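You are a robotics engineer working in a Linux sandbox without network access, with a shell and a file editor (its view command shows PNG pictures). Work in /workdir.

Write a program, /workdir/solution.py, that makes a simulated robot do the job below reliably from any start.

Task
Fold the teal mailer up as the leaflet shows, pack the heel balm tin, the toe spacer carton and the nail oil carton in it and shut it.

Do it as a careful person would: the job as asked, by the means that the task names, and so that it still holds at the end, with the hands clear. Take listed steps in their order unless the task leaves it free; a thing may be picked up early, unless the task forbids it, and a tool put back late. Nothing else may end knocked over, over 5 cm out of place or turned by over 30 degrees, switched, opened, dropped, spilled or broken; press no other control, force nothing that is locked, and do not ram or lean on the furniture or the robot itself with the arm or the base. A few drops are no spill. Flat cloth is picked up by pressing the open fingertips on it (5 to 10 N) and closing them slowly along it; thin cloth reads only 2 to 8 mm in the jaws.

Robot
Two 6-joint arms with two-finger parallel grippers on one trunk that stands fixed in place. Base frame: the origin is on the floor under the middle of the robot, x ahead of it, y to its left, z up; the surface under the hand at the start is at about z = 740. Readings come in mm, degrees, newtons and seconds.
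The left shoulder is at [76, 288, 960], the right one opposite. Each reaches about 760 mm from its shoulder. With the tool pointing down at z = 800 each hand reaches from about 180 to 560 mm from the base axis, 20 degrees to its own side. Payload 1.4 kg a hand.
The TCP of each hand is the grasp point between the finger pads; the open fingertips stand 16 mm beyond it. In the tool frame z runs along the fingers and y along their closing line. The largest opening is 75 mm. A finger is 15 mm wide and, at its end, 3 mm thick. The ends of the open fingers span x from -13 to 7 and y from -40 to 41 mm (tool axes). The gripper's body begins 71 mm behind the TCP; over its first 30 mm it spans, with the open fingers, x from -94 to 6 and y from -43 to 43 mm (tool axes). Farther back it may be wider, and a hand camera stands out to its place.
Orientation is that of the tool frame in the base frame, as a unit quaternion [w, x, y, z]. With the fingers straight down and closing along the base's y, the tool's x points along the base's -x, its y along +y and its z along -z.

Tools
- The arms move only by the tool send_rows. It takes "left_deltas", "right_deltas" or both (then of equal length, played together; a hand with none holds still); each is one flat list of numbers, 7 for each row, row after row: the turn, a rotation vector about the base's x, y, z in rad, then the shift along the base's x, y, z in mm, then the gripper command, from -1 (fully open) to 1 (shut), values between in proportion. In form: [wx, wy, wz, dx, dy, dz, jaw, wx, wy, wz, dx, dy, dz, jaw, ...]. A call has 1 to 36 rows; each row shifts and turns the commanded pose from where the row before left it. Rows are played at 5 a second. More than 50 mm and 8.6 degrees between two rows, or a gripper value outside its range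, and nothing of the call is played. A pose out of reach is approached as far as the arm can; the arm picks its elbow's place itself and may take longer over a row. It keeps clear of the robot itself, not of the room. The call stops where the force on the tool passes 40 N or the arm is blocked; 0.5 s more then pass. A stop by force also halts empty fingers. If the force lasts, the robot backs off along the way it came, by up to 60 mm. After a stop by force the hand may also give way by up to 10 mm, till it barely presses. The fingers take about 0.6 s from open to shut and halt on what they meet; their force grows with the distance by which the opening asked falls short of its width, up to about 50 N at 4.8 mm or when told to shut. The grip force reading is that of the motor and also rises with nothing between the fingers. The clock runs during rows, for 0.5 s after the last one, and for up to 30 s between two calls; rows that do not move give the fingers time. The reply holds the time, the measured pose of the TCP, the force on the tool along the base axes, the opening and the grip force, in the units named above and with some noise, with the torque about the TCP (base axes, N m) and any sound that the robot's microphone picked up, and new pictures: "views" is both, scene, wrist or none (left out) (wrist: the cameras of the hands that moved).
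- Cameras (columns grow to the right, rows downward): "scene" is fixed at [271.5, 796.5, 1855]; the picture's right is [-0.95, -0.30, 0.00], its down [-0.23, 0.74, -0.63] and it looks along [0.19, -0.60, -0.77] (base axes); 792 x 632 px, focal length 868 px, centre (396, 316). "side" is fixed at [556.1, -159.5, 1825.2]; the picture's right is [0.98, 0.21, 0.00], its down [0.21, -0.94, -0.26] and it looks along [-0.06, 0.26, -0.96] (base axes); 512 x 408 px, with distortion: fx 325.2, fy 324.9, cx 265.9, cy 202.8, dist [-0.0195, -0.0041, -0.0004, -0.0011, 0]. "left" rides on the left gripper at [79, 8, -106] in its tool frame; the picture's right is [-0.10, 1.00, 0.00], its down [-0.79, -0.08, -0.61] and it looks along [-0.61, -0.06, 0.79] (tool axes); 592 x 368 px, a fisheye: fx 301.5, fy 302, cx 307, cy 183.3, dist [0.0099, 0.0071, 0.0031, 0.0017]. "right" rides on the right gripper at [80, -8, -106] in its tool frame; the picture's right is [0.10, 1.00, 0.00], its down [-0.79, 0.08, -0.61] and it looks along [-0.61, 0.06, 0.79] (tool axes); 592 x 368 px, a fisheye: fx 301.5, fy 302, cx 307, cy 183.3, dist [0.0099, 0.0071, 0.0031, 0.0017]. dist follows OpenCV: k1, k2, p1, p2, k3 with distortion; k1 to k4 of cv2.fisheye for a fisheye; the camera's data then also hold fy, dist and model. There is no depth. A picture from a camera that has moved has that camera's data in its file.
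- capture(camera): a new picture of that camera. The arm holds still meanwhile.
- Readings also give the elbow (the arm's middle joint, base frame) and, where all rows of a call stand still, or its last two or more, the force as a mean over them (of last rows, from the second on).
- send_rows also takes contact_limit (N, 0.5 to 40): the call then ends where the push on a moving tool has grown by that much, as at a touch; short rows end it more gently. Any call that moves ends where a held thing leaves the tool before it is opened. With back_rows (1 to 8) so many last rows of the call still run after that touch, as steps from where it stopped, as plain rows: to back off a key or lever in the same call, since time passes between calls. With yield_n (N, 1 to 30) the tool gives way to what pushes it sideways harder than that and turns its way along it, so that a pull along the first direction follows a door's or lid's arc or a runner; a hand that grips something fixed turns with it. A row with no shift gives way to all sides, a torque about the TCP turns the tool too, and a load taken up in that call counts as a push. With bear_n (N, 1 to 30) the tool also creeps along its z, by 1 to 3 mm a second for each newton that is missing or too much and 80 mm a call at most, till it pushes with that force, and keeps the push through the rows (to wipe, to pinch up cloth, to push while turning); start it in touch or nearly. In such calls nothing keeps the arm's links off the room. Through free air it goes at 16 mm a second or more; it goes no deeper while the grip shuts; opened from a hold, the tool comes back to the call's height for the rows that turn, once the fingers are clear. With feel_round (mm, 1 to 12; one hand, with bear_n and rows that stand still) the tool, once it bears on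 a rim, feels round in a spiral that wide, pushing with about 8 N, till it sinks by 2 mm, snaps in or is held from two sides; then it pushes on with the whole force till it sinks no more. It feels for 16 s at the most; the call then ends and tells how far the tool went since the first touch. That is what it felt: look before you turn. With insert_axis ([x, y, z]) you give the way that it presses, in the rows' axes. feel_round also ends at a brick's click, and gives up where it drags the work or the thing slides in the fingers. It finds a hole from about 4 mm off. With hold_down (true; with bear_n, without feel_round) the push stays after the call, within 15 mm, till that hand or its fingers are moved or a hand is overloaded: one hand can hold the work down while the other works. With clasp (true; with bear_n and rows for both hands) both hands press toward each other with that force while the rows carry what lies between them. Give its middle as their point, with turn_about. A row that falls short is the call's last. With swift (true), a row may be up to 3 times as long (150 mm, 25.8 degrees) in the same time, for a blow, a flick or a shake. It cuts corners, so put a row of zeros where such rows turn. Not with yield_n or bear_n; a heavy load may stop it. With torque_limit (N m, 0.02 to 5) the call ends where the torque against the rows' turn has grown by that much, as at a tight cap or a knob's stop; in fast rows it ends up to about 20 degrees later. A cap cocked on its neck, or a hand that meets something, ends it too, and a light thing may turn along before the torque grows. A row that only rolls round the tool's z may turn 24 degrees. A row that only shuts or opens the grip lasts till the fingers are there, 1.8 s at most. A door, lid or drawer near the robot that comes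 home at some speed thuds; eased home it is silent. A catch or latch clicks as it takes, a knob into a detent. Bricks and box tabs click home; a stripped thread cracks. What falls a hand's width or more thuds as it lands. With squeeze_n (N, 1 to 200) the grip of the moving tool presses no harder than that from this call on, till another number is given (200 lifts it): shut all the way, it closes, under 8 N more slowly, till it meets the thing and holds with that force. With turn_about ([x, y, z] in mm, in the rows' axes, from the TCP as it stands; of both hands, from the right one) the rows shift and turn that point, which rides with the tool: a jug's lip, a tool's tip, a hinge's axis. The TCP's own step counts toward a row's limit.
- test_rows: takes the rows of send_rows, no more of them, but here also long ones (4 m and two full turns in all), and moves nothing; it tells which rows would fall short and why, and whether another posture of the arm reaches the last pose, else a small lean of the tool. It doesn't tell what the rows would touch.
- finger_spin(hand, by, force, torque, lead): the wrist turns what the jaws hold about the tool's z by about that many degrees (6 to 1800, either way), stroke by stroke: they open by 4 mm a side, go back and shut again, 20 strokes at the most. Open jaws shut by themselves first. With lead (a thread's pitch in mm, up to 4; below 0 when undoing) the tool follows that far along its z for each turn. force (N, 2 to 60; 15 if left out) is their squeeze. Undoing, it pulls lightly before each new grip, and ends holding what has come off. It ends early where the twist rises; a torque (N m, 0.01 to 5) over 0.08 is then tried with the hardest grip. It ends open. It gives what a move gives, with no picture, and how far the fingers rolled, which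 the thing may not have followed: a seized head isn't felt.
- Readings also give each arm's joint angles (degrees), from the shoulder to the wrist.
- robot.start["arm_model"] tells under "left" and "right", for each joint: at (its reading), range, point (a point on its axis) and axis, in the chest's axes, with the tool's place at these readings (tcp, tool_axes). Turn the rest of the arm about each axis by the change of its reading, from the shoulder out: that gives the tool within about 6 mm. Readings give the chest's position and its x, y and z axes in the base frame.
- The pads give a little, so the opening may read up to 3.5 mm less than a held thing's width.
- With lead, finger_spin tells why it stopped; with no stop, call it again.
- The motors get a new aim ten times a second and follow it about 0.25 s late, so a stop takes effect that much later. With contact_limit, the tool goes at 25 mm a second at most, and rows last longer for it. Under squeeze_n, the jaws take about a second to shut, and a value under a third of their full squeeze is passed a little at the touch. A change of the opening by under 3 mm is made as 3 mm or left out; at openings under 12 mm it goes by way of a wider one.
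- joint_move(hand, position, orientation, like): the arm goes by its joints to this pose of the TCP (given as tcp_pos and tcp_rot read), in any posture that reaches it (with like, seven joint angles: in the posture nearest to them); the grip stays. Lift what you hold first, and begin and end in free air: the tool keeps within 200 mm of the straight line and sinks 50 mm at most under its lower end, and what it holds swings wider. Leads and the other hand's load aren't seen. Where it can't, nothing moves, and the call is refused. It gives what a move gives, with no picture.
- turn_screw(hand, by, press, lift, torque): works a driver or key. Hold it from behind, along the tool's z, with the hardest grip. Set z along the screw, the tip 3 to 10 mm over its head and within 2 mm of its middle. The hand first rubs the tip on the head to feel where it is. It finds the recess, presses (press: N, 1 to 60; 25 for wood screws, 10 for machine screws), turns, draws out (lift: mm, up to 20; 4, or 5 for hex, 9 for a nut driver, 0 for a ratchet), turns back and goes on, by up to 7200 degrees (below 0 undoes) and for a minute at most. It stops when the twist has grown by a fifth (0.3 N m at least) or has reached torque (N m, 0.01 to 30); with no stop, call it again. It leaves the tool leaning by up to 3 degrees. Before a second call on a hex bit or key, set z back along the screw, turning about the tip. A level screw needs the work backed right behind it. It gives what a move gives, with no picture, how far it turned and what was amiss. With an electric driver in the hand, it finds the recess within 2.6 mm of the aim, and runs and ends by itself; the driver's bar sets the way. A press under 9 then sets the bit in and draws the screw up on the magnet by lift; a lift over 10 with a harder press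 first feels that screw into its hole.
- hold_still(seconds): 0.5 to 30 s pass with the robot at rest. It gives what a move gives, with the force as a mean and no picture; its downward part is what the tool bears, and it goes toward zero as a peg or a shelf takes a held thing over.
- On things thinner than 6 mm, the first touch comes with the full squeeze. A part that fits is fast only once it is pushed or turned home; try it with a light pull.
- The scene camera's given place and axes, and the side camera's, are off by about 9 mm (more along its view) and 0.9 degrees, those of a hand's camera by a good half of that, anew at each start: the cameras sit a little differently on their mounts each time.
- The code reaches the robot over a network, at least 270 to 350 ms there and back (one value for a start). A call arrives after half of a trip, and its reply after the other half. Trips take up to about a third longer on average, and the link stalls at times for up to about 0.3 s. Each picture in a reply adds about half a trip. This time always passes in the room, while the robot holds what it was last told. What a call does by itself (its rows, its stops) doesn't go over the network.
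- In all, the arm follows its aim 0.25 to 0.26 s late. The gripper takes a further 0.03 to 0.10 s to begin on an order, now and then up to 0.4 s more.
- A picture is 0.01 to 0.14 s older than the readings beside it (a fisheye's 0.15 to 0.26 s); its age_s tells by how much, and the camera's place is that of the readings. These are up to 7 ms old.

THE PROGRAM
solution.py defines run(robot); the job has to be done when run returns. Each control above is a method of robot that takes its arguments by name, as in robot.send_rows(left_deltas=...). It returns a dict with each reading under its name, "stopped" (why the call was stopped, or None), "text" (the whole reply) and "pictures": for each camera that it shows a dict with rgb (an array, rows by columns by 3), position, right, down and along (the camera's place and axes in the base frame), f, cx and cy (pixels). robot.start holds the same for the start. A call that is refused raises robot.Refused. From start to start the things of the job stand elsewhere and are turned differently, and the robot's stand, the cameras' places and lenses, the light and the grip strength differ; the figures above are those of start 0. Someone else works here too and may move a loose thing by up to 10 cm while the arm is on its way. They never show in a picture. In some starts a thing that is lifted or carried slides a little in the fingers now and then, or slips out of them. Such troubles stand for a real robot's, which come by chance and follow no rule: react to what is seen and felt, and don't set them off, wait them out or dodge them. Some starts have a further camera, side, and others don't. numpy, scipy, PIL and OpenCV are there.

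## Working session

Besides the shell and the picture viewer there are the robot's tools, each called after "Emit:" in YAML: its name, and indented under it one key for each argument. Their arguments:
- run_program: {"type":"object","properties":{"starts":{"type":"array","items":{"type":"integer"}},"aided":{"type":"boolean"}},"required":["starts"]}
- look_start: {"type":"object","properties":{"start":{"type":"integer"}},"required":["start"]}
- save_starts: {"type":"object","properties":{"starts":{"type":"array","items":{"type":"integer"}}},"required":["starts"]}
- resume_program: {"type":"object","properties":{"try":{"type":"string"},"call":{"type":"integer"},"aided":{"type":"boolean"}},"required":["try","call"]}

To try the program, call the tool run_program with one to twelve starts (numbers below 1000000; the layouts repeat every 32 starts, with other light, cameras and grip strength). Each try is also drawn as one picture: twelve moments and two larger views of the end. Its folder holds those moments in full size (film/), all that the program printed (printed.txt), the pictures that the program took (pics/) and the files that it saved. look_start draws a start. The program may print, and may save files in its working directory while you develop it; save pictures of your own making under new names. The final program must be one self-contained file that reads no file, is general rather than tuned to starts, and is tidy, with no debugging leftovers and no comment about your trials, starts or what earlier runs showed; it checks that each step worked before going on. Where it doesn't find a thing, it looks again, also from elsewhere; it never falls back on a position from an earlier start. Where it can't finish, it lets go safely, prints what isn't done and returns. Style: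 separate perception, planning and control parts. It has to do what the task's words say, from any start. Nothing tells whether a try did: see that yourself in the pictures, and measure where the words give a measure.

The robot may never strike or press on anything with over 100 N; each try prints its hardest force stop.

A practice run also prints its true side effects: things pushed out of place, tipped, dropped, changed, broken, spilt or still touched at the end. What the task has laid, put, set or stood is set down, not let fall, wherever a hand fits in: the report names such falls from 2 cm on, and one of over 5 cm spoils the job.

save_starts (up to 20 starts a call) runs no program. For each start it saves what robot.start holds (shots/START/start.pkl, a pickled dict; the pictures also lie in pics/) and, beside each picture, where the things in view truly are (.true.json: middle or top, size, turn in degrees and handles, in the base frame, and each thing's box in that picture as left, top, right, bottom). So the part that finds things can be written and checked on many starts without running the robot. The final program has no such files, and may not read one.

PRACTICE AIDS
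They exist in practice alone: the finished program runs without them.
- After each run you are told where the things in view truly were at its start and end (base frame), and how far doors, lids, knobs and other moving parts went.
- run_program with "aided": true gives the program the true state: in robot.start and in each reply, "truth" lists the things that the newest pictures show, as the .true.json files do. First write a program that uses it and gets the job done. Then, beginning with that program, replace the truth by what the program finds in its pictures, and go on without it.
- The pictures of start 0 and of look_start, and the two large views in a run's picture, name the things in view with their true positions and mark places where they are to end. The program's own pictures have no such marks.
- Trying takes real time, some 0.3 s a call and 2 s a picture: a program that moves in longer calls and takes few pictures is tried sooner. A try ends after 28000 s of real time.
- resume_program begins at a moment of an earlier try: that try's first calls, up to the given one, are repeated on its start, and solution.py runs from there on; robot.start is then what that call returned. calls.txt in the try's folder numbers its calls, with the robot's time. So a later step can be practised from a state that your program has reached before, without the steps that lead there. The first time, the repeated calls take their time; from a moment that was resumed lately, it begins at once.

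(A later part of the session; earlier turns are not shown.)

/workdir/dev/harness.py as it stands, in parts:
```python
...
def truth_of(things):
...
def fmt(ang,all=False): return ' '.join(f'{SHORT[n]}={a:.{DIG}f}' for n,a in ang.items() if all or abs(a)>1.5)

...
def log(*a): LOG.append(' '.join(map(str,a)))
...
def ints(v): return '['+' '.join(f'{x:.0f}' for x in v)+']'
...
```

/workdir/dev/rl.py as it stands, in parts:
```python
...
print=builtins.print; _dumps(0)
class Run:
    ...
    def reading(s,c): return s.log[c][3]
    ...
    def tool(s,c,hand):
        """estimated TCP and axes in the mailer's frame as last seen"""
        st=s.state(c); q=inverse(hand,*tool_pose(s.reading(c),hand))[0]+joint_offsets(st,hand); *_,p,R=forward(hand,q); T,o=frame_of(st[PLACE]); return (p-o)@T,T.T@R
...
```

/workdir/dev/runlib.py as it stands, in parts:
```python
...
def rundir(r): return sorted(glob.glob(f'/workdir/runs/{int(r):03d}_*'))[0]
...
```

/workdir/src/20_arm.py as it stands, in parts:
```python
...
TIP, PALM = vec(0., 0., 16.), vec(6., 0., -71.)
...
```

```bash
cd /workdir && cat dev/harness.py && cat mk.sh last.sh && cat dev/calls.py dev/rl.py
```

```text
# ---- dev harness (appended to src) ----
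import pickle, os, time, traceback, copy
np.set_printoptions(precision=1,suppress=True,linewidth=200)
TRUTH_NAME={'front':'front wall','back':'back wall','lid':'lid','tuck':'tuck'}
for _f in ('left','right'):
    TRUTH_NAME.update({f'{_f} front ear':f'{_f} front ear',f'{_f} back ear':f'{_f} back ear',f'{_f} outer':f'{_f} outer wall',f'{_f} top':f'{_f} wall top',f'{_f} inner':f'{_f} inner wall',f'{_f} wing':f'{_f} lid wing'})
SHORT={n:''.join(w[0] for w in n.split()).upper() if ' ' in n else n[:2] for n in INDEX}
def truth_of(things):
    T={}
    for t in things: T.setdefault(t['name'],t)
    ang={n:T['teal mailer '+k]['now'] for n,k in TRUTH_NAME.items() if 'teal mailer '+k in T and 'now' in T['teal mailer '+k]}
    for k in T:
        if k.startswith('teal mailer tuck'): ang['tuck']=T[k]['now']
    place=None
    if 'teal mailer' in T:
        m=T['teal mailer']; A=[(0,0)];B=[m['centre'][:2]]
        for k,uv in (('front wall',(-61.5,0)),('back wall',(61.5,0)),('left outer wall',(0,103)),('right outer wall',(0,-103))):
            if 'teal mailer '+k in T: A.append(uv);B.append(T['teal mailer '+k]['pivot'][:2])
        A=np.array(A,float);B=np.array(B,float); yaw=m['yaw']+90.
        if len(A)>=4:
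            a=A-A.mean(0);b=B-B.mean(0); y2=np.degrees(np.arctan2((a[:,0]*b[:,1]-a[:,1]*b[:,0]).sum(),(a*b).sum()))
            yaw=yaw+np.clip(wrap(y2-yaw),-.5,.5)
        c=B.mean(0)-rz(yaw)[:2,:2]@A.mean(0); place=vec(*c,wrap(yaw))
    return place,ang,T
DIG=0
def fmt(ang,all=False): return ' '.join(f'{SHORT[n]}={a:.{DIG}f}' for n,a in ang.items() if all or abs(a)>1.5)

import io, builtins
LOG=[]
def log(*a): LOG.append(' '.join(map(str,a)))
def print(*a): log(*a); builtins.print(*a)
def ints(v): return '['+' '.join(f'{x:.0f}' for x in v)+']'
class Recorder:
    def __init__(s,robot,first): s.robot=robot; s.start=robot.start; s.calls=first; s.log=[]; s.Refused=robot.Refused; s.truth=[]
    def __getattr__(s,name):
        f=getattr(s.robot,name)
        def g(*a,**k):
            r=f(*a,**k); s.calls+=1
            s.log.append((s.calls,name,k,{x:y for x,y in r.items() if x!='pictures'},list(r.get('pictures',{}))))
            extra=[l for l in r.get('text','').split('\n') if not re.match(r'(time_s|left_|right_|chest|right joints|left joints)',l)]
            if any(extra) and name in('send_rows','hold_still'): log('   TEXT',s.calls,str(extra)[:230])
            if r.get('pictures'): s.truth=list(r.get('truth',[]))+s.truth
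            return r
        return g
class DevHands(Hands):
    def note(s,hand,tag):
        T,o=frame_of(s.box.place)
        log(f'      ~{s.robot.calls} {tag} {hand[0]} at',ints(s.here(hand)[0]),'short',ints(s.shortfall(hand)@T),'w',s.reading[hand+'_width'])
    def move(s,hand,*ways,**k):
        snap=SNAP.get(CUR[0])
        if snap and SPLIT and len(ways)>1:
            for w in ways: s.move(hand,w,**k)
            return
        try: super().move(hand,*ways,**k)
        finally: s.note(hand,'move')
        if snap: s.photograph(*snap); s.compare('peek')
    def travel(s,hand,goal):
        try: super().travel(hand,goal)
        finally: s.note(hand,'travel')
    def photograph(s,*c): s.robot.truth=[]; return super().photograph(*c)
    def compare(s,tag,before=None):
        place,ang,T=truth_of(s.robot.truth); b=s.box
        if place is None: return log(f'   [{s.robot.calls}] {tag}',ints(b.place),' '.join(f'{SHORT[n]}={b[n]:.0f}' for n in INDEX if before is None or abs(b[n]-before[INDEX[n]])>4))
        e=b.place-place; e[2]=wrap(e[2]); tilt=T['teal mailer'].get('tilt'); last=s.__dict__.setdefault('lastT',{})
        log(f'   [{s.robot.calls}] {tag}',ints(place),'err',ints(e),' '.join(f'{SHORT[n]}={a:.0f}({b[n]-a:+.0f})' for n,a in ang.items() if abs(a-last.get(n,0))>3 or abs(b[n]-a)>6),f'TILT {tilt}' if tilt else '')
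        last.update({n:a for n,a in ang.items() if abs(a-last.get(n,0))>3})
    def observe(s,*hands):
        before=s.sight.mean[ANGLES].copy(); exp=s.box.place.copy(); pre=_dumps(({k:v for k,v in s.sight.__dict__.items() if k!='fit'},s.box,s.touched,{k:v for k,v in s.reading.items() if k not in('pictures','truth')}))
        seen=s.seen=super().observe(*hands); LOOKS[s.robot.calls]=pre; d=s.box.place-exp
        s.compare('look '+''.join(h[0] for h in hands)+f' {s.sight.fit.agreement:.2f}'+('' if seen else ' UNSEEN')+(' moved'+ints(d) if np.abs(d).max()>6 else ''),before); return seen
    def item_err(s,item,tag):
        T=truth_of(s.robot.truth)[2].get(item.name)
        log(f'   [{s.robot.calls}] {tag} {item.name[:4]}',ints(item.place),f'top {item.top:.0f} q {LASTQ[0]:.2f}',*(['true',ints(T['centre']),T['yaw'],'tilt',T.get('tilt')] if T else []))
    def look_at(s,item):
        try: super().look_at(item)
        finally: s.item_err(item,'look_at')
LASTQ=[0]; _find_thing=find_thing
def find_thing(*a,**k):
    r=_find_thing(*a,**k); LASTQ[0]=r[1]; return r
class Enough(Exception): pass
class DevJob(Job):
    def mark(s):
        m=s.m; MARKS[m.robot.calls]=_dumps(s)
    def steps(s):
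        for name,done,advance in super().steps():
            def go(name=name,advance=advance):
                s.mark()
                if STOP and name.startswith(STOP): raise Enough()
                s.count[name]+=1
                if s.count[name]>MAXTRY: raise Enough()
                if not s.m.__dict__.get('seen',True): raise Enough()
                log(f'# {name} @{s.m.robot.calls} t={s.m.reading["time_s"]:.0f} real={time.time()-T0:.0f}'); advance()
            yield name,done,go
    def spot(s,item,*a,**k):
        r=super().spot(item,*a,**k); s.m.item_err(item,f'spot {r}'); return r
    def attempt(s,move,options,least):
        c,room=tune(s.m,move,options); r=Rehearsal(s.m); move(r,**c); M=r.margins(); i=M.min(0).argmin()
        log(f' = {move.__name__} {COLS[i]}={room:.0f}@{M[:,i].argmin()}/{len(M)}{"" if room>=least else " REFUSED"}',' '.join(f'{k}={v:.0f}' if not isinstance(v,str) else v for k,v in c.items() if isinstance(v,(float,int,str,np.floating)))[:110],ints(c['route'][-1]) if len(c.get('route',())) else '')
        CUR[0]=move.__name__
        try:
            if room>=least: move(s.m,**c)
        finally: CUR[0]=None
        return room>=least
COLS=['Lik','Lbox','Ltab','Lblk','Ltrunk','Rik','Rbox','Rtab','Rblk','Rtrunk','arms']
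MARKS={}; LOOKS={}; CUR=[None]; SNAP={}; SPLIT=False; STOP=None; MAXTRY=7; T0=time.time(); RESUME=None
def _dumps(o):
    import sys,types
    mod=sys.modules.setdefault('solmod',types.ModuleType('solmod'))
    for k,v in list(globals().items()):
        if isinstance(v,(type,types.FunctionType)) and getattr(v,'__module__',None) in (globals().get('__name__'),'solmod','builtins',None) and getattr(v,'__qualname__','')==k:
            v.__module__='solmod'; setattr(mod,k,v)
    return pickle.dumps(o)
DevHands.__getstate__=lambda s:{**{k:v for k,v in s.__dict__.items() if k not in('robot','pictures')},'reading':{k:v for k,v in s.reading.items() if k not in('pictures','truth')}}
Sight.__getstate__=lambda s:{k:v for k,v in s.__dict__.items() if k!='fit'}
def run(robot):
    global T0; T0=time.time(); LOG.clear(); MARKS.clear(); LOOKS.clear()
    rec=Recorder(robot,RESUME[1] if RESUME else 0); job=None
    try:
        if RESUME:
            d=[x for x in os.listdir('/workdir/runs') if x.startswith(RESUME[0])][0]; _dumps(0)
            MARKS.update({k:v for k,v in pickle.load(open(f'/workdir/runs/{d}/marks.pkl','rb')).items() if k<=RESUME[1]})
            job=pickle.loads(MARKS[RESUME[1]]); job.m.robot=rec; job.count.clear(); job.m.observe(*SIDE)
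            if 'prepare' in globals(): prepare(job)
        else:
            m=DevHands(rec,Sight()); m.first_look(); job=DevJob(m)
        print('UNDONE',job.work()[:1])
    except Enough: print('stopped')
    except Exception: print(traceback.format_exc()[-900:])
    finally:
        print('wall',time.strftime('%H:%M:%S',time.gmtime(T0)),time.strftime('%H:%M:%S',time.gmtime()),'calls',rec.calls,'time',job and job.m.reading['time_s'],'real',round(time.time()-T0))
        for n,o in (('marks',MARKS),('looks',LOOKS),('log',rec.log)): pickle.dump(o,open(n+'.pkl','wb'))
        open('trace.txt','w').write('\n'.join(LOG)+'\n')
# usage: sh mk.sh 'python settings'
cd /workdir; cat src/[0-8]*.py dev/harness.py > solution.py; printf '%s\n' "$1" >> solution.py; python3 -c "exec(open('solution.py').read())"
cd /workdir; for D in $(ls -d runs/${1}_start${2:-*}); do echo $D; grep -v '^      ~' $D/trace.txt | grep -v 'stops so far' | cut -c1-${W:-150}; done
import sys,pickle,glob,numpy as np
np.set_printoptions(precision=1,suppress=True,linewidth=200)
d=sorted(glob.glob(f'/workdir/runs/{sys.argv[1].replace(":","_start")}{"" if ":" in sys.argv[1] else "*"}'))[0]
for c,name,k,r,p in pickle.load(open(d+'/log.pkl','rb')):
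    if int(sys.argv[2])<=c<=int(sys.argv[3]) and name!='capture':
        for h in('left','right'):
            if h+'_deltas' in k:
                D=np.reshape(k[h+'_deltas'],(-1,7)); print(c,h[0],len(D),'sum',D[:,3:6].sum(0),'jaw',round(D[-1,6],2),k.get('squeeze_n',''),'pos',r[h+'_tcp_pos'],'F',r[h+'_force'],'w',r[h+'_width'],r[h+'_grasp_force'])
"""load a run: R=Run('041:3'); R.reading(call); R.state(call) -> (sight mean, box) valid at that call"""
import os; os.environ['OPENBLAS_NUM_THREADS']='1'
import glob,sys
exec(''.join(open(f).read()+'\n' for f in sorted(glob.glob('/workdir/src/[0-8]*.py'))+['/workdir/dev/harness.py']))
print=builtins.print; _dumps(0)
class Run:
    def __init__(s,n):
        s.d=glob.glob('/workdir/runs/'+(n.replace(':','_start') if ':' in n else n+'*'))[0]
        s.log={e[0]:e for e in pickle.load(open(s.d+'/log.pkl','rb'))}; s.looks=pickle.load(open(s.d+'/looks.pkl','rb'))
    def reading(s,c): return s.log[c][3]
    def state(s,c):
        k=min(k for k in s.looks if k>c); d=pickle.loads(s.looks[k])[0]; return d['mean']
    def tool(s,c,hand):
        """estimated TCP and axes in the mailer's frame as last seen"""
        st=s.state(c); q=inverse(hand,*tool_pose(s.reading(c),hand))[0]+joint_offsets(st,hand); *_,p,R=forward(hand,q); T,o=frame_of(st[PLACE]); return (p-o)@T,T.T@R
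    def pictures(s,c):
        """pictures of the captures that end at call c"""
        import json
        files=sorted(glob.glob(s.d+'/pics/*.png')); caps=[k for k in sorted(s.log) if s.log[k][4]]; files=dict(zip(caps,files[len(files)-len(caps):])); out=[]
        while c in files:
            P=json.load(open(files[c][:-4]+'.json')); P['rgb']=cv2.imread(files[c])[...,::-1].copy(); cam=s.log[c][4][0]; out.insert(0,(cam,P)); c-=1
            if cam=='scene': break
        return out
```

```bash
cd /workdir && for s in 3 4; do echo START $s; grep -n -A22 '= set_back_wall' runs/042_start$s/trace.txt | grep -v 'stops so far' | cut -c1-170 | head -50; done
```

```text
START 3
92: = set_back_wall Lbox=9@9/30 lean=10 along=51 stop_lean_u=-48 stop_lean_v=12 stop_camera=76 angle=160 
93-      ~96 travel r at [-88 51 43] short [-1 -3 1] w 0.0
94-   [98] look r 0.89 [434 152 100] err [-4 5 0]  
95-      ~99 move r at [-68 51 23] short [-3 -0 -2] w 0.0
96-      ~100 travel l at [258 51 116] short [-0 -1 2] w 0.0
97-   [102] look l 0.84 [433 155 99] err [0 -0 -1]  
98-      ~103 move l at [197 51 117] short [-0 -0 1] w 0.0
99-      ~104 move l at [12 51 49] short [-19 -10 10] w 0.0
100-      ~105 move r at [-128 51 38] short [3 -1 3] w 0.0
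101-      ~106 travel r at [-495 181 271] short [1 0 -1] w 0.0
102-      ~107 move l at [1 51 25] short [2 -8 10] w 0.0
103-      ~108 move l at [44 51 73] short [2 -1 -0] w 0.0
104-      ~109 move l at [129 51 103] short [-1 -0 1] w 0.0
105-      ~110 travel l at [220 75 271] short [-2 1 1] w 0.0
106-   [113] look lr 0.83 moved[18 -126 -14] [455 28 84] err [-3 1 1]  
107-# fold up the back wall @113 t=277 real=501
108- = carry Lik=12@0/25 lean=10 along=55 tilt=13 right camera=1 [430 140 100]
109-      ~114 travel r at [-95 55 77] short [-1 -1 -0] w 30.9
110-   [116] look r 0.79 [455 28 84] err [-4 2 1]  
111-      ~117 move r at [-71 55 27] short [1 0 2] w 2.1
112-      ~118 move r at [-69 55 28] short [-0 -1 1] w 2.1
113-      ~119 move r at [-63 55 29] short [1 -1 1] w 2.1
114-      ~120 move r at [-63 55 29] short [13 -3 -0] w 2.1
--
132: = set_back_wall Lbox=7@10/32 lean=10 along=51 stop_lean_u=-48 stop_lean_v=12 stop_camera=79 angle=164 
133-      ~140 travel r at [-88 51 43] short [-2 -1 -0] w 0.0
134-   [142] look r 0.90 [435 134 100] err [-5 3 0]  
135-      ~143 move r at [-68 51 23] short [-3 2 -2] w 0.0
136-      ~144 travel l at [271 51 100] short [2 -1 1] w 0.0
137-   [146] look l 0.87 [435 136 99] err [-5 4 0]  
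138-      ~147 move l at [216 51 96] short [1 -2 1] w 0.0
139-      ~148 move l at [12 51 49] short [6 -5 0] w 0.0
140-      ~149 move r at [-128 51 38] short [2 1 2] w 0.0
141-      ~150 travel r at [-476 186 271] short [-0 -1 0] w 0.0
142-      ~151 move l at [-0 51 21] short [-2 -5 -21] w 0.0
143-      ~152 move l at [-0 51 21] short [1 -5 -17] w 0.0
144-      ~153 move l at [-0 51 21] short [3 -6 -15] w 0.0
145-      ~154 move l at [44 51 73] short [1 -3 1] w 0.0
146-      ~155 move l at [124 51 103] short [-1 -0 3] w 0.0
147-      ~156 travel l at [236 64 271] short [0 -1 -0] w 0.0
148-   [159] look lr 0.86 moved[5 -14 2] [439 123 102] err [-5 2 0] ba=84(-1) LBE=-12(+9) RBE=-12(+6) 
149-# fold in the left ears @159 t=369 real=676
150- = carry Rik=12@0/33 lean=10 along=55 tilt=13 left camera=1 [380 270 0]
151-      ~160 travel l at [-96 55 77] short [1 -3 1] w 30.9
152-   [162] look l 0.89 [439 123 102] err [-5 2 0]  
153-      ~163 move l at [-70 55 28] short [-1 -1 -2] w 2.1
154-      ~164 move l at [-69 55 28] short [-1 -1 -2] w 2.1
START 4
88: = set_back_wall Lik=11@0/30 lean=10 along=51 stop_lean_u=-48 stop_lean_v=12 stop_camera=76 angle=160 
89-      ~95 travel r at [-88 51 43] short [-1 -3 1] w 0.0
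90-   [97] look r 0.94 [429 138 98] err [-8 16 2]  
91-      ~98 move r at [-68 51 23] short [-3 1 -1] w 0.0
92-      ~99 travel l at [250 51 123] short [4 -1 0] w 0.0
93-   [101] look l 0.93 [429 140 98] err [-8 15 2]  
94-      ~102 move l at [196 51 118] short [1 0 1] w 0.0
95-      ~103 move l at [12 51 49] short [-17 -10 10] w 0.0
96-      ~104 move r at [-128 51 38] short [2 0 4] w 0.0
97-      ~105 travel r at [-493 181 271] short [2 -3 -1] w 0.0
98-      ~106 move l at [1 51 25] short [-2 -10 10] w 0.0
99-      ~107 move l at [44 51 73] short [1 -0 -1] w 0.0
100-      ~108 move l at [129 51 103] short [-3 -0 1] w 0.0
101-      ~109 travel l at [218 57 271] short [-2 -1 -2] w 0.0
102-   [112] look lr 0.91 moved[15 -125 -6] [438 14 92] err [-3 17 2] ba=49(-2) 
103-# fold up the back wall @112 t=271 real=506
104- = carry Lik=11@0/25 lean=10 along=0 tilt=13 right camera=1 [420 120 100]
105-      ~113 travel r at [-96 -0 77] short [-4 1 0] w 31.1
106-   [115] look r 0.85 [438 14 92] err [-3 17 2]  
107-      ~116 move r at [-71 -0 28] short [-4 -0 2] w 2.1
108-      ~117 move r at [-69 0 28] short [-4 -1 2] w 2.1
109-      ~118 move r at [-63 -0 29] short [-4 -2 2] w 2.1
110-      ~119 move r at [-63 0 29] short [12 -1 -1] w 2.1
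--
116: = set_back_wall Lbox=7@9/31 lean=9 along=51 stop_lean_u=-48 stop_lean_v=12 stop_camera=76 angle=164 
117-      ~126 travel r at [-88 51 43] short [-3 -5 -1] w 0.0
118-   [128] look r 0.96 [430 98 98] err [-5 18 2]  
119-      ~129 move r at [-68 51 23] short [-3 1 -3] w 0.0
120-      ~130 travel l at [265 51 107] short [1 -3 2] w 0.0
121-   [132] look l 0.95 [429 101 97] err [-6 17 2]  
122-      ~133 move l at [210 51 104] short [2 3 -0] w 0.0
123-      ~134 move l at [12 51 49] short [9 -1 -4] w 0.0
124-      ~135 move r at [-128 51 38] short [-0 2 -0] w 0.0
125-      ~136 travel r at [-459 169 271] short [1 3 0] w 0.0
126-      ~137 move l at [-0 51 21] short [1 -2 -24] w 0.0
127-      ~138 move l at [-0 51 21] short [4 -2 -21] w 0.0
128-      ~139 move l at [-0 51 21] short [6 -2 -18] w 0.0
129-      ~140 move l at [44 51 73] short [2 0 -3] w 0.0
130-      ~141 move l at [124 51 103] short [-2 3 -3] w 0.0
131-      ~143 travel l at [255 59 271] short [1 6 -6] w 0.0
132-   [146] look lr 0.92 moved[5 -13 2] [432 88 99] err [-4 17 2] ba=84(-1) LBE=-12(+12) RBE=-12(+4) 
133-# fold in the left ears @146 t=341 real=623
134- = carry Rik=12@0/28 lean=10 along=55 tilt=13 left camera=1 [380 110 0]
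135-      ~147 travel l at [-96 55 77] short [-3 2 -1] w 31.1
136-   [149] look l 0.92 [432 88 99] err [-6 18 2] LBE=-12(+10) 
137-      ~150 move l at [-70 55 28] short [-3 -1 -2] w 2.1
138-      ~151 move l at [-69 55 28] short [-3 -0 -3] w 2.1
```

```bash
cd /workdir && grep -n -A32 '^def set_back_wall' runs/028_start0/solution.py | head -60; grep -n -A8 '^def behind_lid' runs/028_start0/solution.py; ls runs/028_start0; cat dev/runlib.py dev/pic.py
```

```text
881:def set_back_wall(m, lean, along, stop_lean_u, stop_lean_v, stop_camera, angle):
882-    """Folds the back wall so far over that it springs back to upright; the right hand stops the mailer."""
883-    R = posture(stop_lean_u, stop_lean_v, stop_camera)
884-
885-    def stop():
886-        return m.box.on_panel('front', -HALF_DEPTH - 22., along)[0] - CARD / 2 * X
887-
888-    m.reach('right', Way(stop() - 20 * X + 20 * Z, R, tip_corner(R, X), 0., touch={'front': ANYHOW}))
889-    m.look('right')
890-    m.move('right', Way(stop() - 10 * X), Way(stop(), step=5.), Way(force=X))
891-    get_behind_lid(m, lean, along, 255.)
892-    path = [(m.box['back'] + 9., 245., 60.), (72., 185., 120.), (82., 152., 180.), (95., 140., 250.),
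893-            (115., 136., 330.), (137., 130., 380.)]
894-    m.move('left', *(behind_lid(m, lean, along, *row) for row in path))
895-    m.move('right', Way(stop() - 60 * X + 15 * Z, force=NO_FORCE))
896-    m.park('right')
897-    m.move('left', behind_lid(m, lean, along, angle, 126., 500.))
898-    m.push_home('left', m.box.on_panel('back', 126., along)[1], 12.)
899-    m.move('left', *(behind_lid(m, lean, along, wall, 135., moment) for wall, moment in ((135., 250.), (105., 100.))))
900-    leave_lid(m, lean, along, rest_after(angle - 12.))
901-
902-
903-SWEEP_LIMITS = dict(first_u=(-50, 50), first_v=(-20, 65), first_camera=(60, 300),
904-                    last_u=(-55, 50), last_v=(-40, 65), last_camera=(60, 300))
905-
906-
907-def sweep(m, side, name, spot, moment, angle, first, last, giving=None):
908-    """Folds a flap about an upright crease with the shut fingertips, from one posture to another."""
909-    hand, start = FLANK[side], m.box[name]
910-    radius = abs(spot[1] - PANELS[INDEX[name]].crease[1])
911-    parent = PANELS[INDEX[name]].parent
912-    upright = m.box[parent]
913-
851:def behind_lid(m, lean, along, wall, u, moment):
852-    """The waypoint at which the left fingertips, behind the lid at u, hold the back wall at this angle."""
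853-    R = Fork('back', -1, lean, 0.).axes(np.clip(132. - wall, 10., 52.))
854-    folds = {'back': wall, 'lid': moment / 30. * (u - 124.7) / (u - HALF_DEPTH)}
855-    return fingertip_on(m, 'lid', u, along, folds, R, moment / (u - HALF_DEPTH), step=18.)
856-
857-
858-def get_behind_lid(m, lean, along, u):
859-    first = behind_lid(m, lean, along, m.box['back'], u, 0.)
calls.txt
film.png
log.pkl
marks.pkl
printed.txt
solution.py
import pickle,glob,json,cv2,numpy as np,os
def rundir(r): return sorted(glob.glob(f'/workdir/runs/{int(r):03d}_*'))[0]
def load_log(r):
    """list of (call,name,args,reply,{camera:file})"""
    d=rundir(r); log=pickle.load(open(d+'/log.pkl','rb')); out=[]
    files=sorted(glob.glob(d+'/pics/*.png')); first=os.path.basename(files[0])[:3]
    need=sum(len(e[4]) for e in log); files=files[len(files)-need:] if need else []
    for c,name,k,rep,cams in log:
        pics={}
        for cam in cams:
            f=next(f for f in files if f.endswith(cam+'.png')); files.remove(f); pics[cam]=f
        out.append((c,name,k,rep,pics))
    return out
def picture(f):
    P=json.load(open(f[:-4]+'.json')); P['rgb']=cv2.imread(f)[...,::-1].copy(); return P
# pic.py RUN cols scale crop(x0,y0,x1,y1 or -) calls...
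import sys; sys.path.insert(0,'/workdir/dev')
from runlib import *
log=load_log(sys.argv[1]); cols,sc=int(sys.argv[2]),float(sys.argv[3]); crop=None if sys.argv[4]=='-' else [int(x) for x in sys.argv[4].split(',')]
ims=[]
for c in sys.argv[5:]:
    e=next(e for e in log if e[0]>=int(c) and e[4])
    for cam,f in e[4].items():
        im=cv2.imread(f)
        if crop and cam=='scene': im=im[crop[1]:crop[3],crop[0]:crop[2]]
        k=sc if cam=='scene' or not crop else (crop[3]-crop[1])*sc/im.shape[0]
        im=cv2.resize(im,None,fx=k,fy=k,interpolation=cv2.INTER_AREA if k<1 else cv2.INTER_CUBIC); cv2.putText(im,str(e[0]),(3,14),0,.5,(0,0,255),1); ims.append(im)
rows=[ims[i:i+cols] for i in range(0,len(ims),cols)]
rows=[np.hstack([cv2.copyMakeBorder(i,0,max(j.shape[0] for j in r)-i.shape[0],0,2,0) for i in r]) for r in rows]
W=max(r.shape[1] for r in rows); cv2.imwrite('/workdir/v/a.png',np.vstack([cv2.copyMakeBorder(r,0,2,0,W-r.shape[1],0) for r in rows]))
```

```bash
cd /workdir && head -30 runs/028_start0/printed.txt | cut -c1-220; ls runs | head -40 | tr '\n' ' '; for r in 02*; do :; done; grep -l 'set_back_wall' runs/0[12]*/printed.txt
```

```text
== carry from call 112 room 26 (0.0s) {'lean': 10, 'along': 55, 'tilt': 11, 'camera': 1}
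   [115] look: place [383.9 122.7  95.5] was [384.  123.2  96. ] fr=73 ba=91 LFE=-7 LBE=-26 RFE=-7 tilt 0
== hold from call 120 room 26 (0.0s) {'lean': 30, 'along': 63, 'tilt': 11, 'camera': 1}
   [123] look: place [373.4  74.3   1.3] was [370.  70.   0.] fr=76 ba=80 LFE=-7 LBE=-26 RFE=-7 tilt 0
   [128] look: place [376.8  74.4   1.6] was [373.4  74.3   1.3] fr=85 ba=80 LFE=-7 LBE=-26 RFE=-7 tilt 0
== fold_ear from call 128 room 17 (0.0s) {'first_u': -9, 'first_v': 50, 'first_camera': 95, 'last_u': -1, 'last_v': 44, 'last_camera': 128, 'side': -1, 'angle': 158}
129 travel r at [ -93.6 -173.1   64.2] short [ 0.8 -2.3  0. ] F [0.  0.3 0.5] w 0.0
   [131] look: place [376.8  74.2   1.7] was [376.8  74.4   1.6] fr=85 ba=80 LFE=-7 LBE=-26 RFE=-7 tilt 0
132 move r at [-46.5 -58.4  39.3] short [ 7.1 -2.5  1. ] F [-1.1 -2.3  0.9] w 0.0
     [133] true [378.8  75.    2.8] fr=85 ba=80 LFE=-7 LBE=-26 RFE=166 RBE=-26 tilt 0
134 move r at [ -28.6 -153.6   71.4] short [ 0.2 -0.2 -0.5] F [ 1.9  0.4 -0.7] w 0.0
     [135] true [378.6  75.    2.6] fr=85 ba=80 LFE=-7 RFE=89 RBE=-26 tilt 0
== fold_ear from call 135 room 11 (0.2s) {'first_u': 1, 'first_v': 49, 'first_camera': 192, 'last_u': -25, 'last_v': 30, 'last_camera': 256, 'side': -1, 'angle': 160}
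136 travel r at [ 103.  -162.8   60.7] short [-1.7  0.4 -1.9] F [-3.9  0.1  0.6] w 0.0
   [138] look: place [378.6  75.    2.6] was [376.8  74.2   1.7] fr=85 ba=80 LFE=-7 LBE=-26 RBE=-26 tilt 0
139 move r at [ 58.1 -57.8  41.4] short [-25.   29.2   2.2] F [-1.7 -7.4  2.2] w 0.0
     [140] true [387.   89.2   8.3] fr=85 ba=92 LFE=-7 RFE=89 RBE=65 tilt 0
141 move r at [  21.3 -149.1   78. ] short [-1.3  0.2 -1.5] F [ 2.6  0.4 -1.6] w 0.0
     [142] true [384.   86.    6.2] fr=85 ba=91 LFE=-7 RFE=89 RBE=39 tilt 0
143 travel r at [-117.6 -429.2  222.3] short [-0.3 -1.2 -1.1] F [-0.2  1.  -1.5] w 0.0
   [145] look: place [384.   85.6   6.1] was [378.6  75.    2.6] fr=85 ba=91 LFE=-7 LBE=-26 RFE=89 tilt 0
calls 145 time 226.9
003_start0 004_start0 005_start0 006_start0 007_start0 008_start0 009_start0 010_start0 011_start0 012_start0 013_start0 014_start0 015_start0 016_start0 017_start0 018_start0 019_start0 020_start0 021_start0 022_start0 023_start0 024_start0 025_start0 026_start0 027_start0 028_start0 029_start0 030_start0 031_start0 032_start0 033_start0 034_start0 035_start0 036_start0 037_start0 038_start0 039_start0 040_start0 041_start1 041_start2 runs/018_start0/printed.txt
runs/023_start0/printed.txt
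runs/025_start0/printed.txt
```

```bash
cd /workdir && sed -n 1,75p src/30_mailer.py
```

```text
# ======================================================================
# Model of the mailer
# ======================================================================

CARD = 2.8
HALF_DEPTH, HALF_WIDTH, WALL = 61.5, 103., 63.2
FLANK = {1: 'left', -1: 'right'}


class Panel:
    """A flat part of the blank; it folds up about a crease on its parent."""

    def __init__(self, name, parent, crease, inward, corners):
        self.name, self.parent = name, parent
        self.crease = vec(*crease, 0.)
        self.inward = inward
        self.axis = np.cross(Z, heading(inward))
        self.corners = np.c_[np.array(corners, float), np.zeros(len(corners))]


def blank_panels():
    def mirrored(corners):
        return [(u, -v) for u, v in corners[::-1]]

    def rectangle(u0, u1, v0, v1):
        return [(u0, v0), (u1, v0), (u1, v1), (u0, v1)]

    rounded = [(283 + 18 * cos(a), 69.5 + 18 * sin(a)) for a in (0, 45, 90)]
    ear = [(64.5, 99.8), (122.7, 99.8), (120.5, 134), (106.5, 158), (68, 158), (64.5, 154)]
    wing = [(128, 91.8), (236, 91.8), (218, 146.5), (178, 146.5), (158, 134), (140, 119), (130, 104)]
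    inner = [(-58.5, 173.1), (58.5, 173.1), (55.5, 234.7), (-55.5, 234.7)]
    panels = [
        Panel('base', None, (0, 0), 0, rectangle(-61.5, 61.5, -103, 103)),
        Panel('front', 'base', (-61.5, 0), 0, rectangle(-124.7, -61.5, -99.8, 99.8)),
        Panel('back', 'base', (61.5, 0), 180, rectangle(61.5, 124.7, -99.8, 99.8)),
        Panel('lid', 'back', (124.7, 0), 180, rectangle(124.7, 244, -91.8, 91.8)),
        Panel('tuck', 'lid', (244, 0), 180, [(244, -87.5)] + mirrored(rounded) + rounded + [(244, 87.5)])]
    for s, flank in FLANK.items():
        for name, parent, v, corners in (
                ('front ear', 'front', 99.8, [(-u, v) for u, v in ear[::-1]]),
                ('back ear', 'back', 99.8, ear),
                ('outer', 'base', 103., rectangle(-62.5, 62.5, 103, 166.4)),
                ('top', flank + ' outer', 166.4, rectangle(-58.5, 58.5, 166.4, 173.1)),
                ('inner', flank + ' top', 173.1, inner),
                ('wing', 'lid', 91.8, wing)):
            panels.append(Panel(f'{flank} {name}', parent, (0, s * v), -90 * s,
                                corners if s > 0 else mirrored(corners)))
    return panels


PANELS = blank_panels()
INDEX = {panel.name: i for i, panel in enumerate(PANELS)}


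def panel_borders():
    """Outward normals and offsets of the borders of each panel, padded to eight."""
    normals, offsets = np.zeros((len(PANELS), 8, 3)), np.zeros((len(PANELS), 8))
    for i, panel in enumerate(PANELS):
        n = unit(np.cross(np.roll(panel.corners, -1, 0) - panel.corners, Z))
        normals[i, :len(n)], offsets[i, :len(n)] = n, (n * panel.corners).sum(1)
    return normals, offsets


BORDER_NORMALS, BORDER_OFFSETS = panel_borders()


def panel_frames(angles):
    """Rotation and shift of each panel in the mailer's frame, for (stacks of) crease angles."""
    R = np.zeros(angles.shape + (3, 3))
    p = np.zeros(angles.shape + (3,))
    R[..., 0, :, :], p[..., 0, :] = np.eye(3), CARD / 2 * Z
    for i, panel in enumerate(PANELS[1:], 1):
        axis = int(np.argmax(np.abs(panel.axis)))
        fold = axis_rotation(axis, angles[..., i] * panel.axis[axis])
        up = INDEX[panel.parent]
```

```bash
cd /workdir && for r in 018 023 025; do echo RUN $r; grep -A22 '== set_back_wall' runs/${r}_start0/printed.txt | cut -c1-170 | head -26; done; for s in 0 5 7 8; do echo START $s; grep -A18 '= set_back_wall' runs/042_start$s/trace.txt | grep -E 'set_back|at \[(12|-0|1|0) 51|look lr' | cut -c1-130; done
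```

```text
RUN 018
== set_back_wall from call 52 room 1 (0.4s) {'lean': 5, 'along': 30, 'hold_u': 1, 'hold_v': 3, 'hold_lean_u': -32, 'hold_lean_v': 3, 'hold_camera': 90, 'camera': -1, 'ang
53 travel r at [-1.  33.9 42.7] short [-2.1 -1.2 -0.1] F [-0.1 -0.3  0. ] w 0.0
   [55] look: place [382.  141.2  92.1] was [382. 141.  92.] fr=78 LFE=-7 RFE=-7 tilt 0
56 move r at [ 1.2 32.6  2.8] short [ 0.7 -3.3 -3.5] F [-2.6  1.6 21.3] w 0.0
     [57] true [382.  141.2  92.1] fr=78 LFE=-7 RFE=-7 tilt 0
58 move r at [ 1.2 32.6  2.8] short [ 6.7 -3.4 -1.2] F [-1.6 -0.4 21.9] w 0.0
     [59] true [382.  141.2  92.1] fr=71 LFE=-7 RFE=-7 tilt 0
60 travel l at [315.   29.8  30. ] short [-0.2 -1.1  1.6] F [ 0.2 -0.6  0.1] w 0.0
   [62] look: place [382.  141.2  92.1] was [382.  141.2  92.1] fr=71 LFE=-7 RFE=-7 tilt 0
63 move l at [301.   29.8   1. ] short [5.5 1.2 0. ] F [3.4 1.7 0.9] w 0.0
     [64] true [382.  141.2  92.1] fr=71 LFE=-7 RFE=-7 tilt 0
65 move l at [166.7  29.8 216.1] short [ 4.2  0.2 -0.8] F [ 1.6 -2.8  0.8] w 0.0
     [66] true [382.  141.2  92.1] fr=71 LFE=-7 RFE=-7 tilt 0
67 move l at [27.6 29.8 70. ] short [11.6 -1.  -0.4] F [1.6 4.6 0.7] w 0.0
     [68] true [382.  141.2  92.1] fr=71 LFE=-7 RFE=-7 tilt 0
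69 move r at [-68.3  39.  122.5] short [-3.3  6.3 -1.8] F [ 2.7 -3.3 -0.4] w 0.0
     [70] true [383.4 144.2  92.2] fr=71 LFE=-7 RFE=-7 tilt 0
71 travel r at [-496.2  120.1  222.3] short [-0.4  3.4 -8. ] F [ 1.1 -1.3 -0.1] w 0.0
72 move l at [-5.6 29.8 38.2] short [ 4.1 -1.8  3.3] F [0.8 1.  1. ] w 0.0
     [73] true [383.4 144.2  92.2] fr=71 LFE=-7 RFE=-7 tilt 0
74 move l at [109.2  29.8  86.9] short [-1.2  1.3 -0.2] F [-2.   2.2  0.3] w 0.0
     [75] true [383.4 144.2  92.2] fr=71 tilt 0
   [77] look: place [383.4 144.2  92.2] was [382.  141.2  92.1] fr=71 tilt 0
RUN 023
== set_back_wall from call 72 room 8 (1.8s) {'lean': 10, 'along': 51, 'stop_lean_u': -48, 'stop_lean_v': 12, 'stop_camera': 76, 'angle': 160}
73 travel r at [-87.5  50.6  42.9] short [-0.9  0.5  1.2] F [ 0.9 -0.4  0.6] w 0.0
   [75] look: place [382.  141.2  92.1] was [382.  141.2  92.1] fr=78 ba=43 LFE=-7 RFE=-7 tilt 0
76 move r at [-67.5  50.6  22.9] short [-2.6 -0.9 -0.4] F [-0.8  0.5  0.7] w 0.0
     [78] true [382.  141.2  92.1] fr=78 ba=43 LFE=-7 RFE=-7 tilt 0
79 travel l at [258.7  50.6 114.6] short [-0.1  0.5  1.5] F [-2.9  1.9  1.3] w 0.0
   [81] look: place [382.  141.2  92.1] was [382.  141.2  92.1] fr=78 ba=43 LFE=-7 RFE=-7 tilt 0
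82 move l at [203.7  50.6 110.6] short [ 1.2 -0.8 -0.4] F [ 3.6 -2.6 -2.3] w 0.0
     [84] true [382.  141.2  92.1] fr=78 ba=43 LFE=-7 RFE=-7 tilt 0
85 move l at [11.5 50.6 48.2] short [ 1.6 -5.9  0.9] F [4.  2.9 2.8] w 0.0
     [87] true [383.  136.4  92.5] fr=84 ba=134 LFE=-7 RFE=-7 tilt 0
88 move r at [-127.5   50.6   37.9] short [ 1.  -1.7  1.9] F [ 1.5 -2.  -2.1] w 0.0
     [90] true [383.  134.7  92.7] fr=78 ba=134 LFE=-7 tilt 0
91 travel r at [-496.1  120.2  222.3] short [ 0.5 -1.6  1.2] F [ 0.5  1.5 -1.2] w 0.0
92 move l at [ 7.  50.6 22.6] short [  5.1  -5.8 -18.4] F [ 3.   2.6 22.4] w 0.0
     [94] true [383.2 133.4  93.1] fr=78 ba=143 LFE=-7 LBE=-12 tilt 0
95 move l at [ 7.  50.6 22.6] short [  8.9  -6.  -13.8] F [ 3.6  2.5 19.5] w 0.0
     [97] true [383.2 133.4  93.1] fr=78 ba=148 LFE=-7 LBE=-27 tilt 0
98 move l at [ 7.  50.6 22.6] short [ 10.5  -6.2 -11.6] F [ 3.2  0.7 16.9] w 0.0
     [100] true [383.2 133.4  93.1] fr=78 ba=151 LFE=-7 LBE=-37 RBE=-37 tilt 0
101 move l at [ 7.  50.6 22.6] short [12.1 -6.1 -8.8] F [ 2.9  0.4 15.8] w 0.0
     [103] true [383.2 133.4  93.1] fr=75 ba=156 LFE=-7 LBE=-54 RBE=-54 tilt 0
104 move l at [43.7 50.6 72.7] short [ 2.3 -2.  -1.4] F [-1.3 -2.4 -1.1] w 0.0
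RUN 025
== set_back_wall from call 72 room 8 (0.0s) {'lean': 10, 'along': 51, 'stop_lean_u': -48, 'stop_lean_v': 12, 'stop_camera': 76, 'angle': 145}
73 travel r at [-87.5  51.   42.9] short [-0.7  0.   1.9] F [ 1.  -0.3  1.3] w 0.0
   [75] look: place [382.  141.2  92.1] was [382.  141.2  92.1] fr=78 ba=43 LFE=-7 RFE=-7 tilt 0
76 move r at [-67.5  51.   22.9] short [-4.1  0.2 -2.5] F [-1.3  0.4  2.3] w 0.0
     [77] true [382.  141.2  92.1] fr=78 ba=43 LFE=-7 RFE=-7 tilt 0
78 travel l at [258.7  51.  114.6] short [-1.   1.2  1.2] F [-2.9  1.3 -0.6] w 0.0
   [80] look: place [382.  141.3  91.9] was [382.  141.2  92.1] fr=78 ba=43 LFE=-7 RFE=-7 tilt 0
81 move l at [204.   51.  110.3] short [ 1.6 -1.3  0.3] F [ 2.4 -1.5 -0.6] w 0.0
     [82] true [382.  141.3  91.9] fr=78 ba=43 LFE=-7 RFE=-7 tilt 0
83 move l at [12.3 51.  49.1] short [ 1.5 -8.   1.7] F [3.2 3.1 2.1] w 0.0
     [84] true [381.  137.6  93. ] fr=86 ba=134 LFE=-7 tilt 0
85 move r at [-127.5   51.    37.9] short [ 0.5 -1.9  1. ] F [ 1.2 -2.5 -2.7] w 0.0
     [86] true [381.2 136.   93.3] fr=78 ba=133 LFE=-7 tilt 0
87 travel r at [-496.9  117.7  222.3] short [0.2 0.5 1.3] F [ 0.   0.  -1.5] w 0.0
88 move l at [ 9.5 51.  39.5] short [ 5.8 -7.4 -4.5] F [ 1.5 -0.8  7.8] w 0.0
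     [89] true [381.9 134.4  93.6] fr=78 ba=138 LFE=-7 LBE=-4 tilt 0
90 move l at [43.7 51.  72.7] short [ 2.  -4.  -0.9] F [-0.5 -1.7 -1.2] w 0.0
     [91] true [384.6 117.9  97.1] fr=77 ba=85 LFE=-7 tilt 0
92 move l at [143.9  51.   98.2] short [ 0.6 -2.7 -0.8] F [-0.5 -0.2 -0.9] w 0.0
     [93] true [384.6 118.   97.2] fr=77 ba=76 tilt 0
94 travel l at [220.9  94.4 222.3] short [ 1.5 -2.4 -0.1] F [ 1.3 -0.  -2. ] w 0.0
   [96] look: place [384.6 117.8  97. ] was [382.  141.3  91.9] ba=76 LFE=-7 tilt 0
== hold from call 96 room 26 (0.0s) {'lean': -5, 'along': 61, 'tilt': 11, 'camera': 1}
START 0
 = set_back_wall Lbox=10@9/30 lean=10 along=51 stop_lean_u=-48 stop_lean_v=12 stop_camera=76 angle=160 
      ~80 move l at [12 51 49] short [-23 -10 8] w 0.0
      ~83 move l at [1 51 25] short [3 -5 6] w 0.0
   [89] look lr 0.57 moved[30 -203 -10] [446 -55 94] err [-1 -6 -1]  
START 5
 = set_back_wall Lbox=11@9/30 lean=24 along=62 stop_lean_u=-44 stop_lean_v=10 stop_camera=74 angle=160 
   [99] look lr 0.92 moved[0 -18 3] [391 187 95] err [7 1 -0] ba=85(+0) LBE=-16(+16) RBE=-16(+16) 
START 7
 = set_back_wall Lbox=11@9/30 lean=10 along=51 stop_lean_u=-48 stop_lean_v=12 stop_camera=76 angle=160 
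      ~90 move l at [12 51 49] short [3 -3 0] w 0.0
      ~93 move l at [1 51 25] short [-1 -4 -18] w 0.0
      ~94 move l at [1 51 25] short [2 -4 -14] w 0.0
      ~95 move l at [1 51 25] short [4 -4 -12] w 0.0
   [101] look lr 0.92 moved[5 -21 3] [415 146 99] err [1 -3 -0] ba=83(-0) LBE=-10(+11) RBE=-10(+4) 
START 8
 = set_back_wall Lbox=9@9/30 lean=12 along=51 stop_lean_u=-48 stop_lean_v=12 stop_camera=77 angle=160 
      ~112 move l at [12 51 49] short [-23 -5 7] w 0.0
      ~115 move l at [1 51 25] short [-1 -13 9] w 0.0
   [121] look lr 0.96 moved[11 -125 -4] [414 64 92] err [7 -1 -1]  
 = set_back_wall Lbox=5@9/31 lean=9 along=51 stop_lean_u=-47 stop_lean_v=13 stop_camera=82 angle=164 
      ~144 move l at [12 51 49] short [4 -1 -0] w 0.0
      ~147 move l at [-0 51 21] short [-3 -1 -21] w 0.0
      ~148 move l at [-0 51 21] short [-1 -2 -18] w 0.0
      ~149 move l at [-0 51 21] short [1 -2 -16] w 0.0
   [155] look lr 0.91 moved[6 -14 2] [417 137 102] err [8 -1 -0] ba=84(-1) LBE=-13(+11) RBE=-13(+11) 
```

```bash
cd /workdir && python3 - <<'E'
exec(open('dev/rl.py').read())
for n,cs in (('042:3',(99,104,143,148)),('042:4',(98,103,129,134)),('042:7',(85,90)),('042:0',(75,80))):
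    R=Run(n)
    for c in cs:
        out=[]
        for h in ('right','left'):
            p,A=R.tool(c,h); out+=[h[0],ints(p+A@TIP),'F',R.reading(c)[h+'_force']]
        print(n,c,*out)
    for c in sorted(R.log):
        if cs[0]-3<=c<=cs[-1] and R.log[c][4]==['scene']:
            pl,ang,T=truth_of(R.reading(c)['truth']); print('   ',c,pl,fmt(ang))
E
python3 - <<'E'
s=open('/workdir/dev/runlib.py').read()
s=s.replace("def rundir(r): return sorted(glob.glob(f'/workdir/runs/{int(r):03d}_*'))[0]","def rundir(r): return sorted(glob.glob('/workdir/runs/'+(str(r).replace(':','_start') if ':' in str(r) else f'{int(r):03d}_*')))[0]")
open('/workdir/dev/runlib.py','w').write(s)
E
```

```text
042:3 99 r [-68 45 22] F [-3.6, -1.6, 1.6] l [219 69 275] F [-0.5, -1.1, -0.9]
042:3 104 r [-76 40 20] F [-0.4, -6.0, 2.5] l [34 55 39] F [-4.5, 8.0, 1.3]
042:3 143 r [-68 43 23] F [-1.7, -2.3, 1.7] l [237 70 270] F [2.9, 1.3, 2.6]
042:3 148 r [-72 42 22] F [-0.6, -1.6, 1.7] l [9 50 48] F [-4.0, 4.3, 5.8]
    97 [434.1 152.2 100. ] fr=76 ba=44 LFE=-5 RFE=-5
    101 [432.9 155.1  99.1] fr=76 ba=43 LFE=-5 RFE=-5
    111 [454.7  28.   84. ] ba=46 LFE=-3
    115 [454.6  28.   83.9] fr=76 ba=46 LFE=-3 RFE=-5
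    124 [436.8 127.1  99. ] ba=38
    128 [436.8 127.   98.9] fr=76 ba=38 LFE=-3 RFE=-5
    137 [435.  134.1 100. ] ba=39
    141 [435.  133.8  99.5] fr=76 ba=39 LFE=-3 RFE=-5
    145 [434.9 135.7  99.3] fr=76 ba=39 LFE=-3 RFE=-5
042:4 98 r [-68 44 21] F [0.2, -1.4, 0.4] l [221 57 270] F [-0.4, 0.8, -0.6]
042:4 103 r [-77 39 18] F [-0.6, -4.0, 1.7] l [31 56 39] F [-2.5, 5.7, 1.9]
042:4 129 r [-68 44 23] F [-3.7, -2.7, 3.0] l [260 60 275] F [-0.2, -1.1, -1.4]
042:4 134 r [-72 41 22] F [-1.8, -1.3, 1.0] l [6 46 52] F [-4.0, 3.0, 3.3]
    96 [429.  138.   98.4] fr=76 ba=44 LFE=-6 RFE=-6
    100 [428.5 140.3  98. ] fr=76 ba=44 LFE=-6 RFE=-6
    110 [438.   13.6  92. ] fr=76 ba=49 LFE=-6
    114 [438.2  13.6  91.9] fr=76 ba=49 LFE=-6 RFE=-5
    123 [430.2  98.5  98. ] ba=41
    127 [430.   98.2  97.5] fr=76 ba=41 LFE=-6 RFE=-5
    131 [429.1 101.   96.6] fr=76 ba=41 LFE=-6 RFE=-5
042:7 85 r [-68 45 22] F [-2.2, -1.4, -0.4] l [208 63 275] F [1.5, 0.3, 1.0]
042:7 90 r [-71 42 21] F [-1.9, -2.2, 1.1] l [11 49 48] F [-4.5, 3.9, 4.1]
    83 [410.6 163.1  96.8] fr=76 ba=44 LFE=-6 RFE=-6
    87 [409.6 165.7  96. ] fr=76 ba=44 LFE=-6 RFE=-6
042:0 75 r [-70 42 20] F [-1.3, -0.6, -0.1] l [236 35 272] F [-0.7, -0.1, -1.3]
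042:0 80 r [-82 39 14] F [1.3, -4.3, 2.2] l [37 55 41] F [-5.7, 8.8, 2.6]
    73 [412. 147. 104.] fr=76 ba=45 LFE=-5 RFE=-5
    77 [412.  148.1 103.8] fr=76 ba=44 LFE=-5 RFE=-5
```

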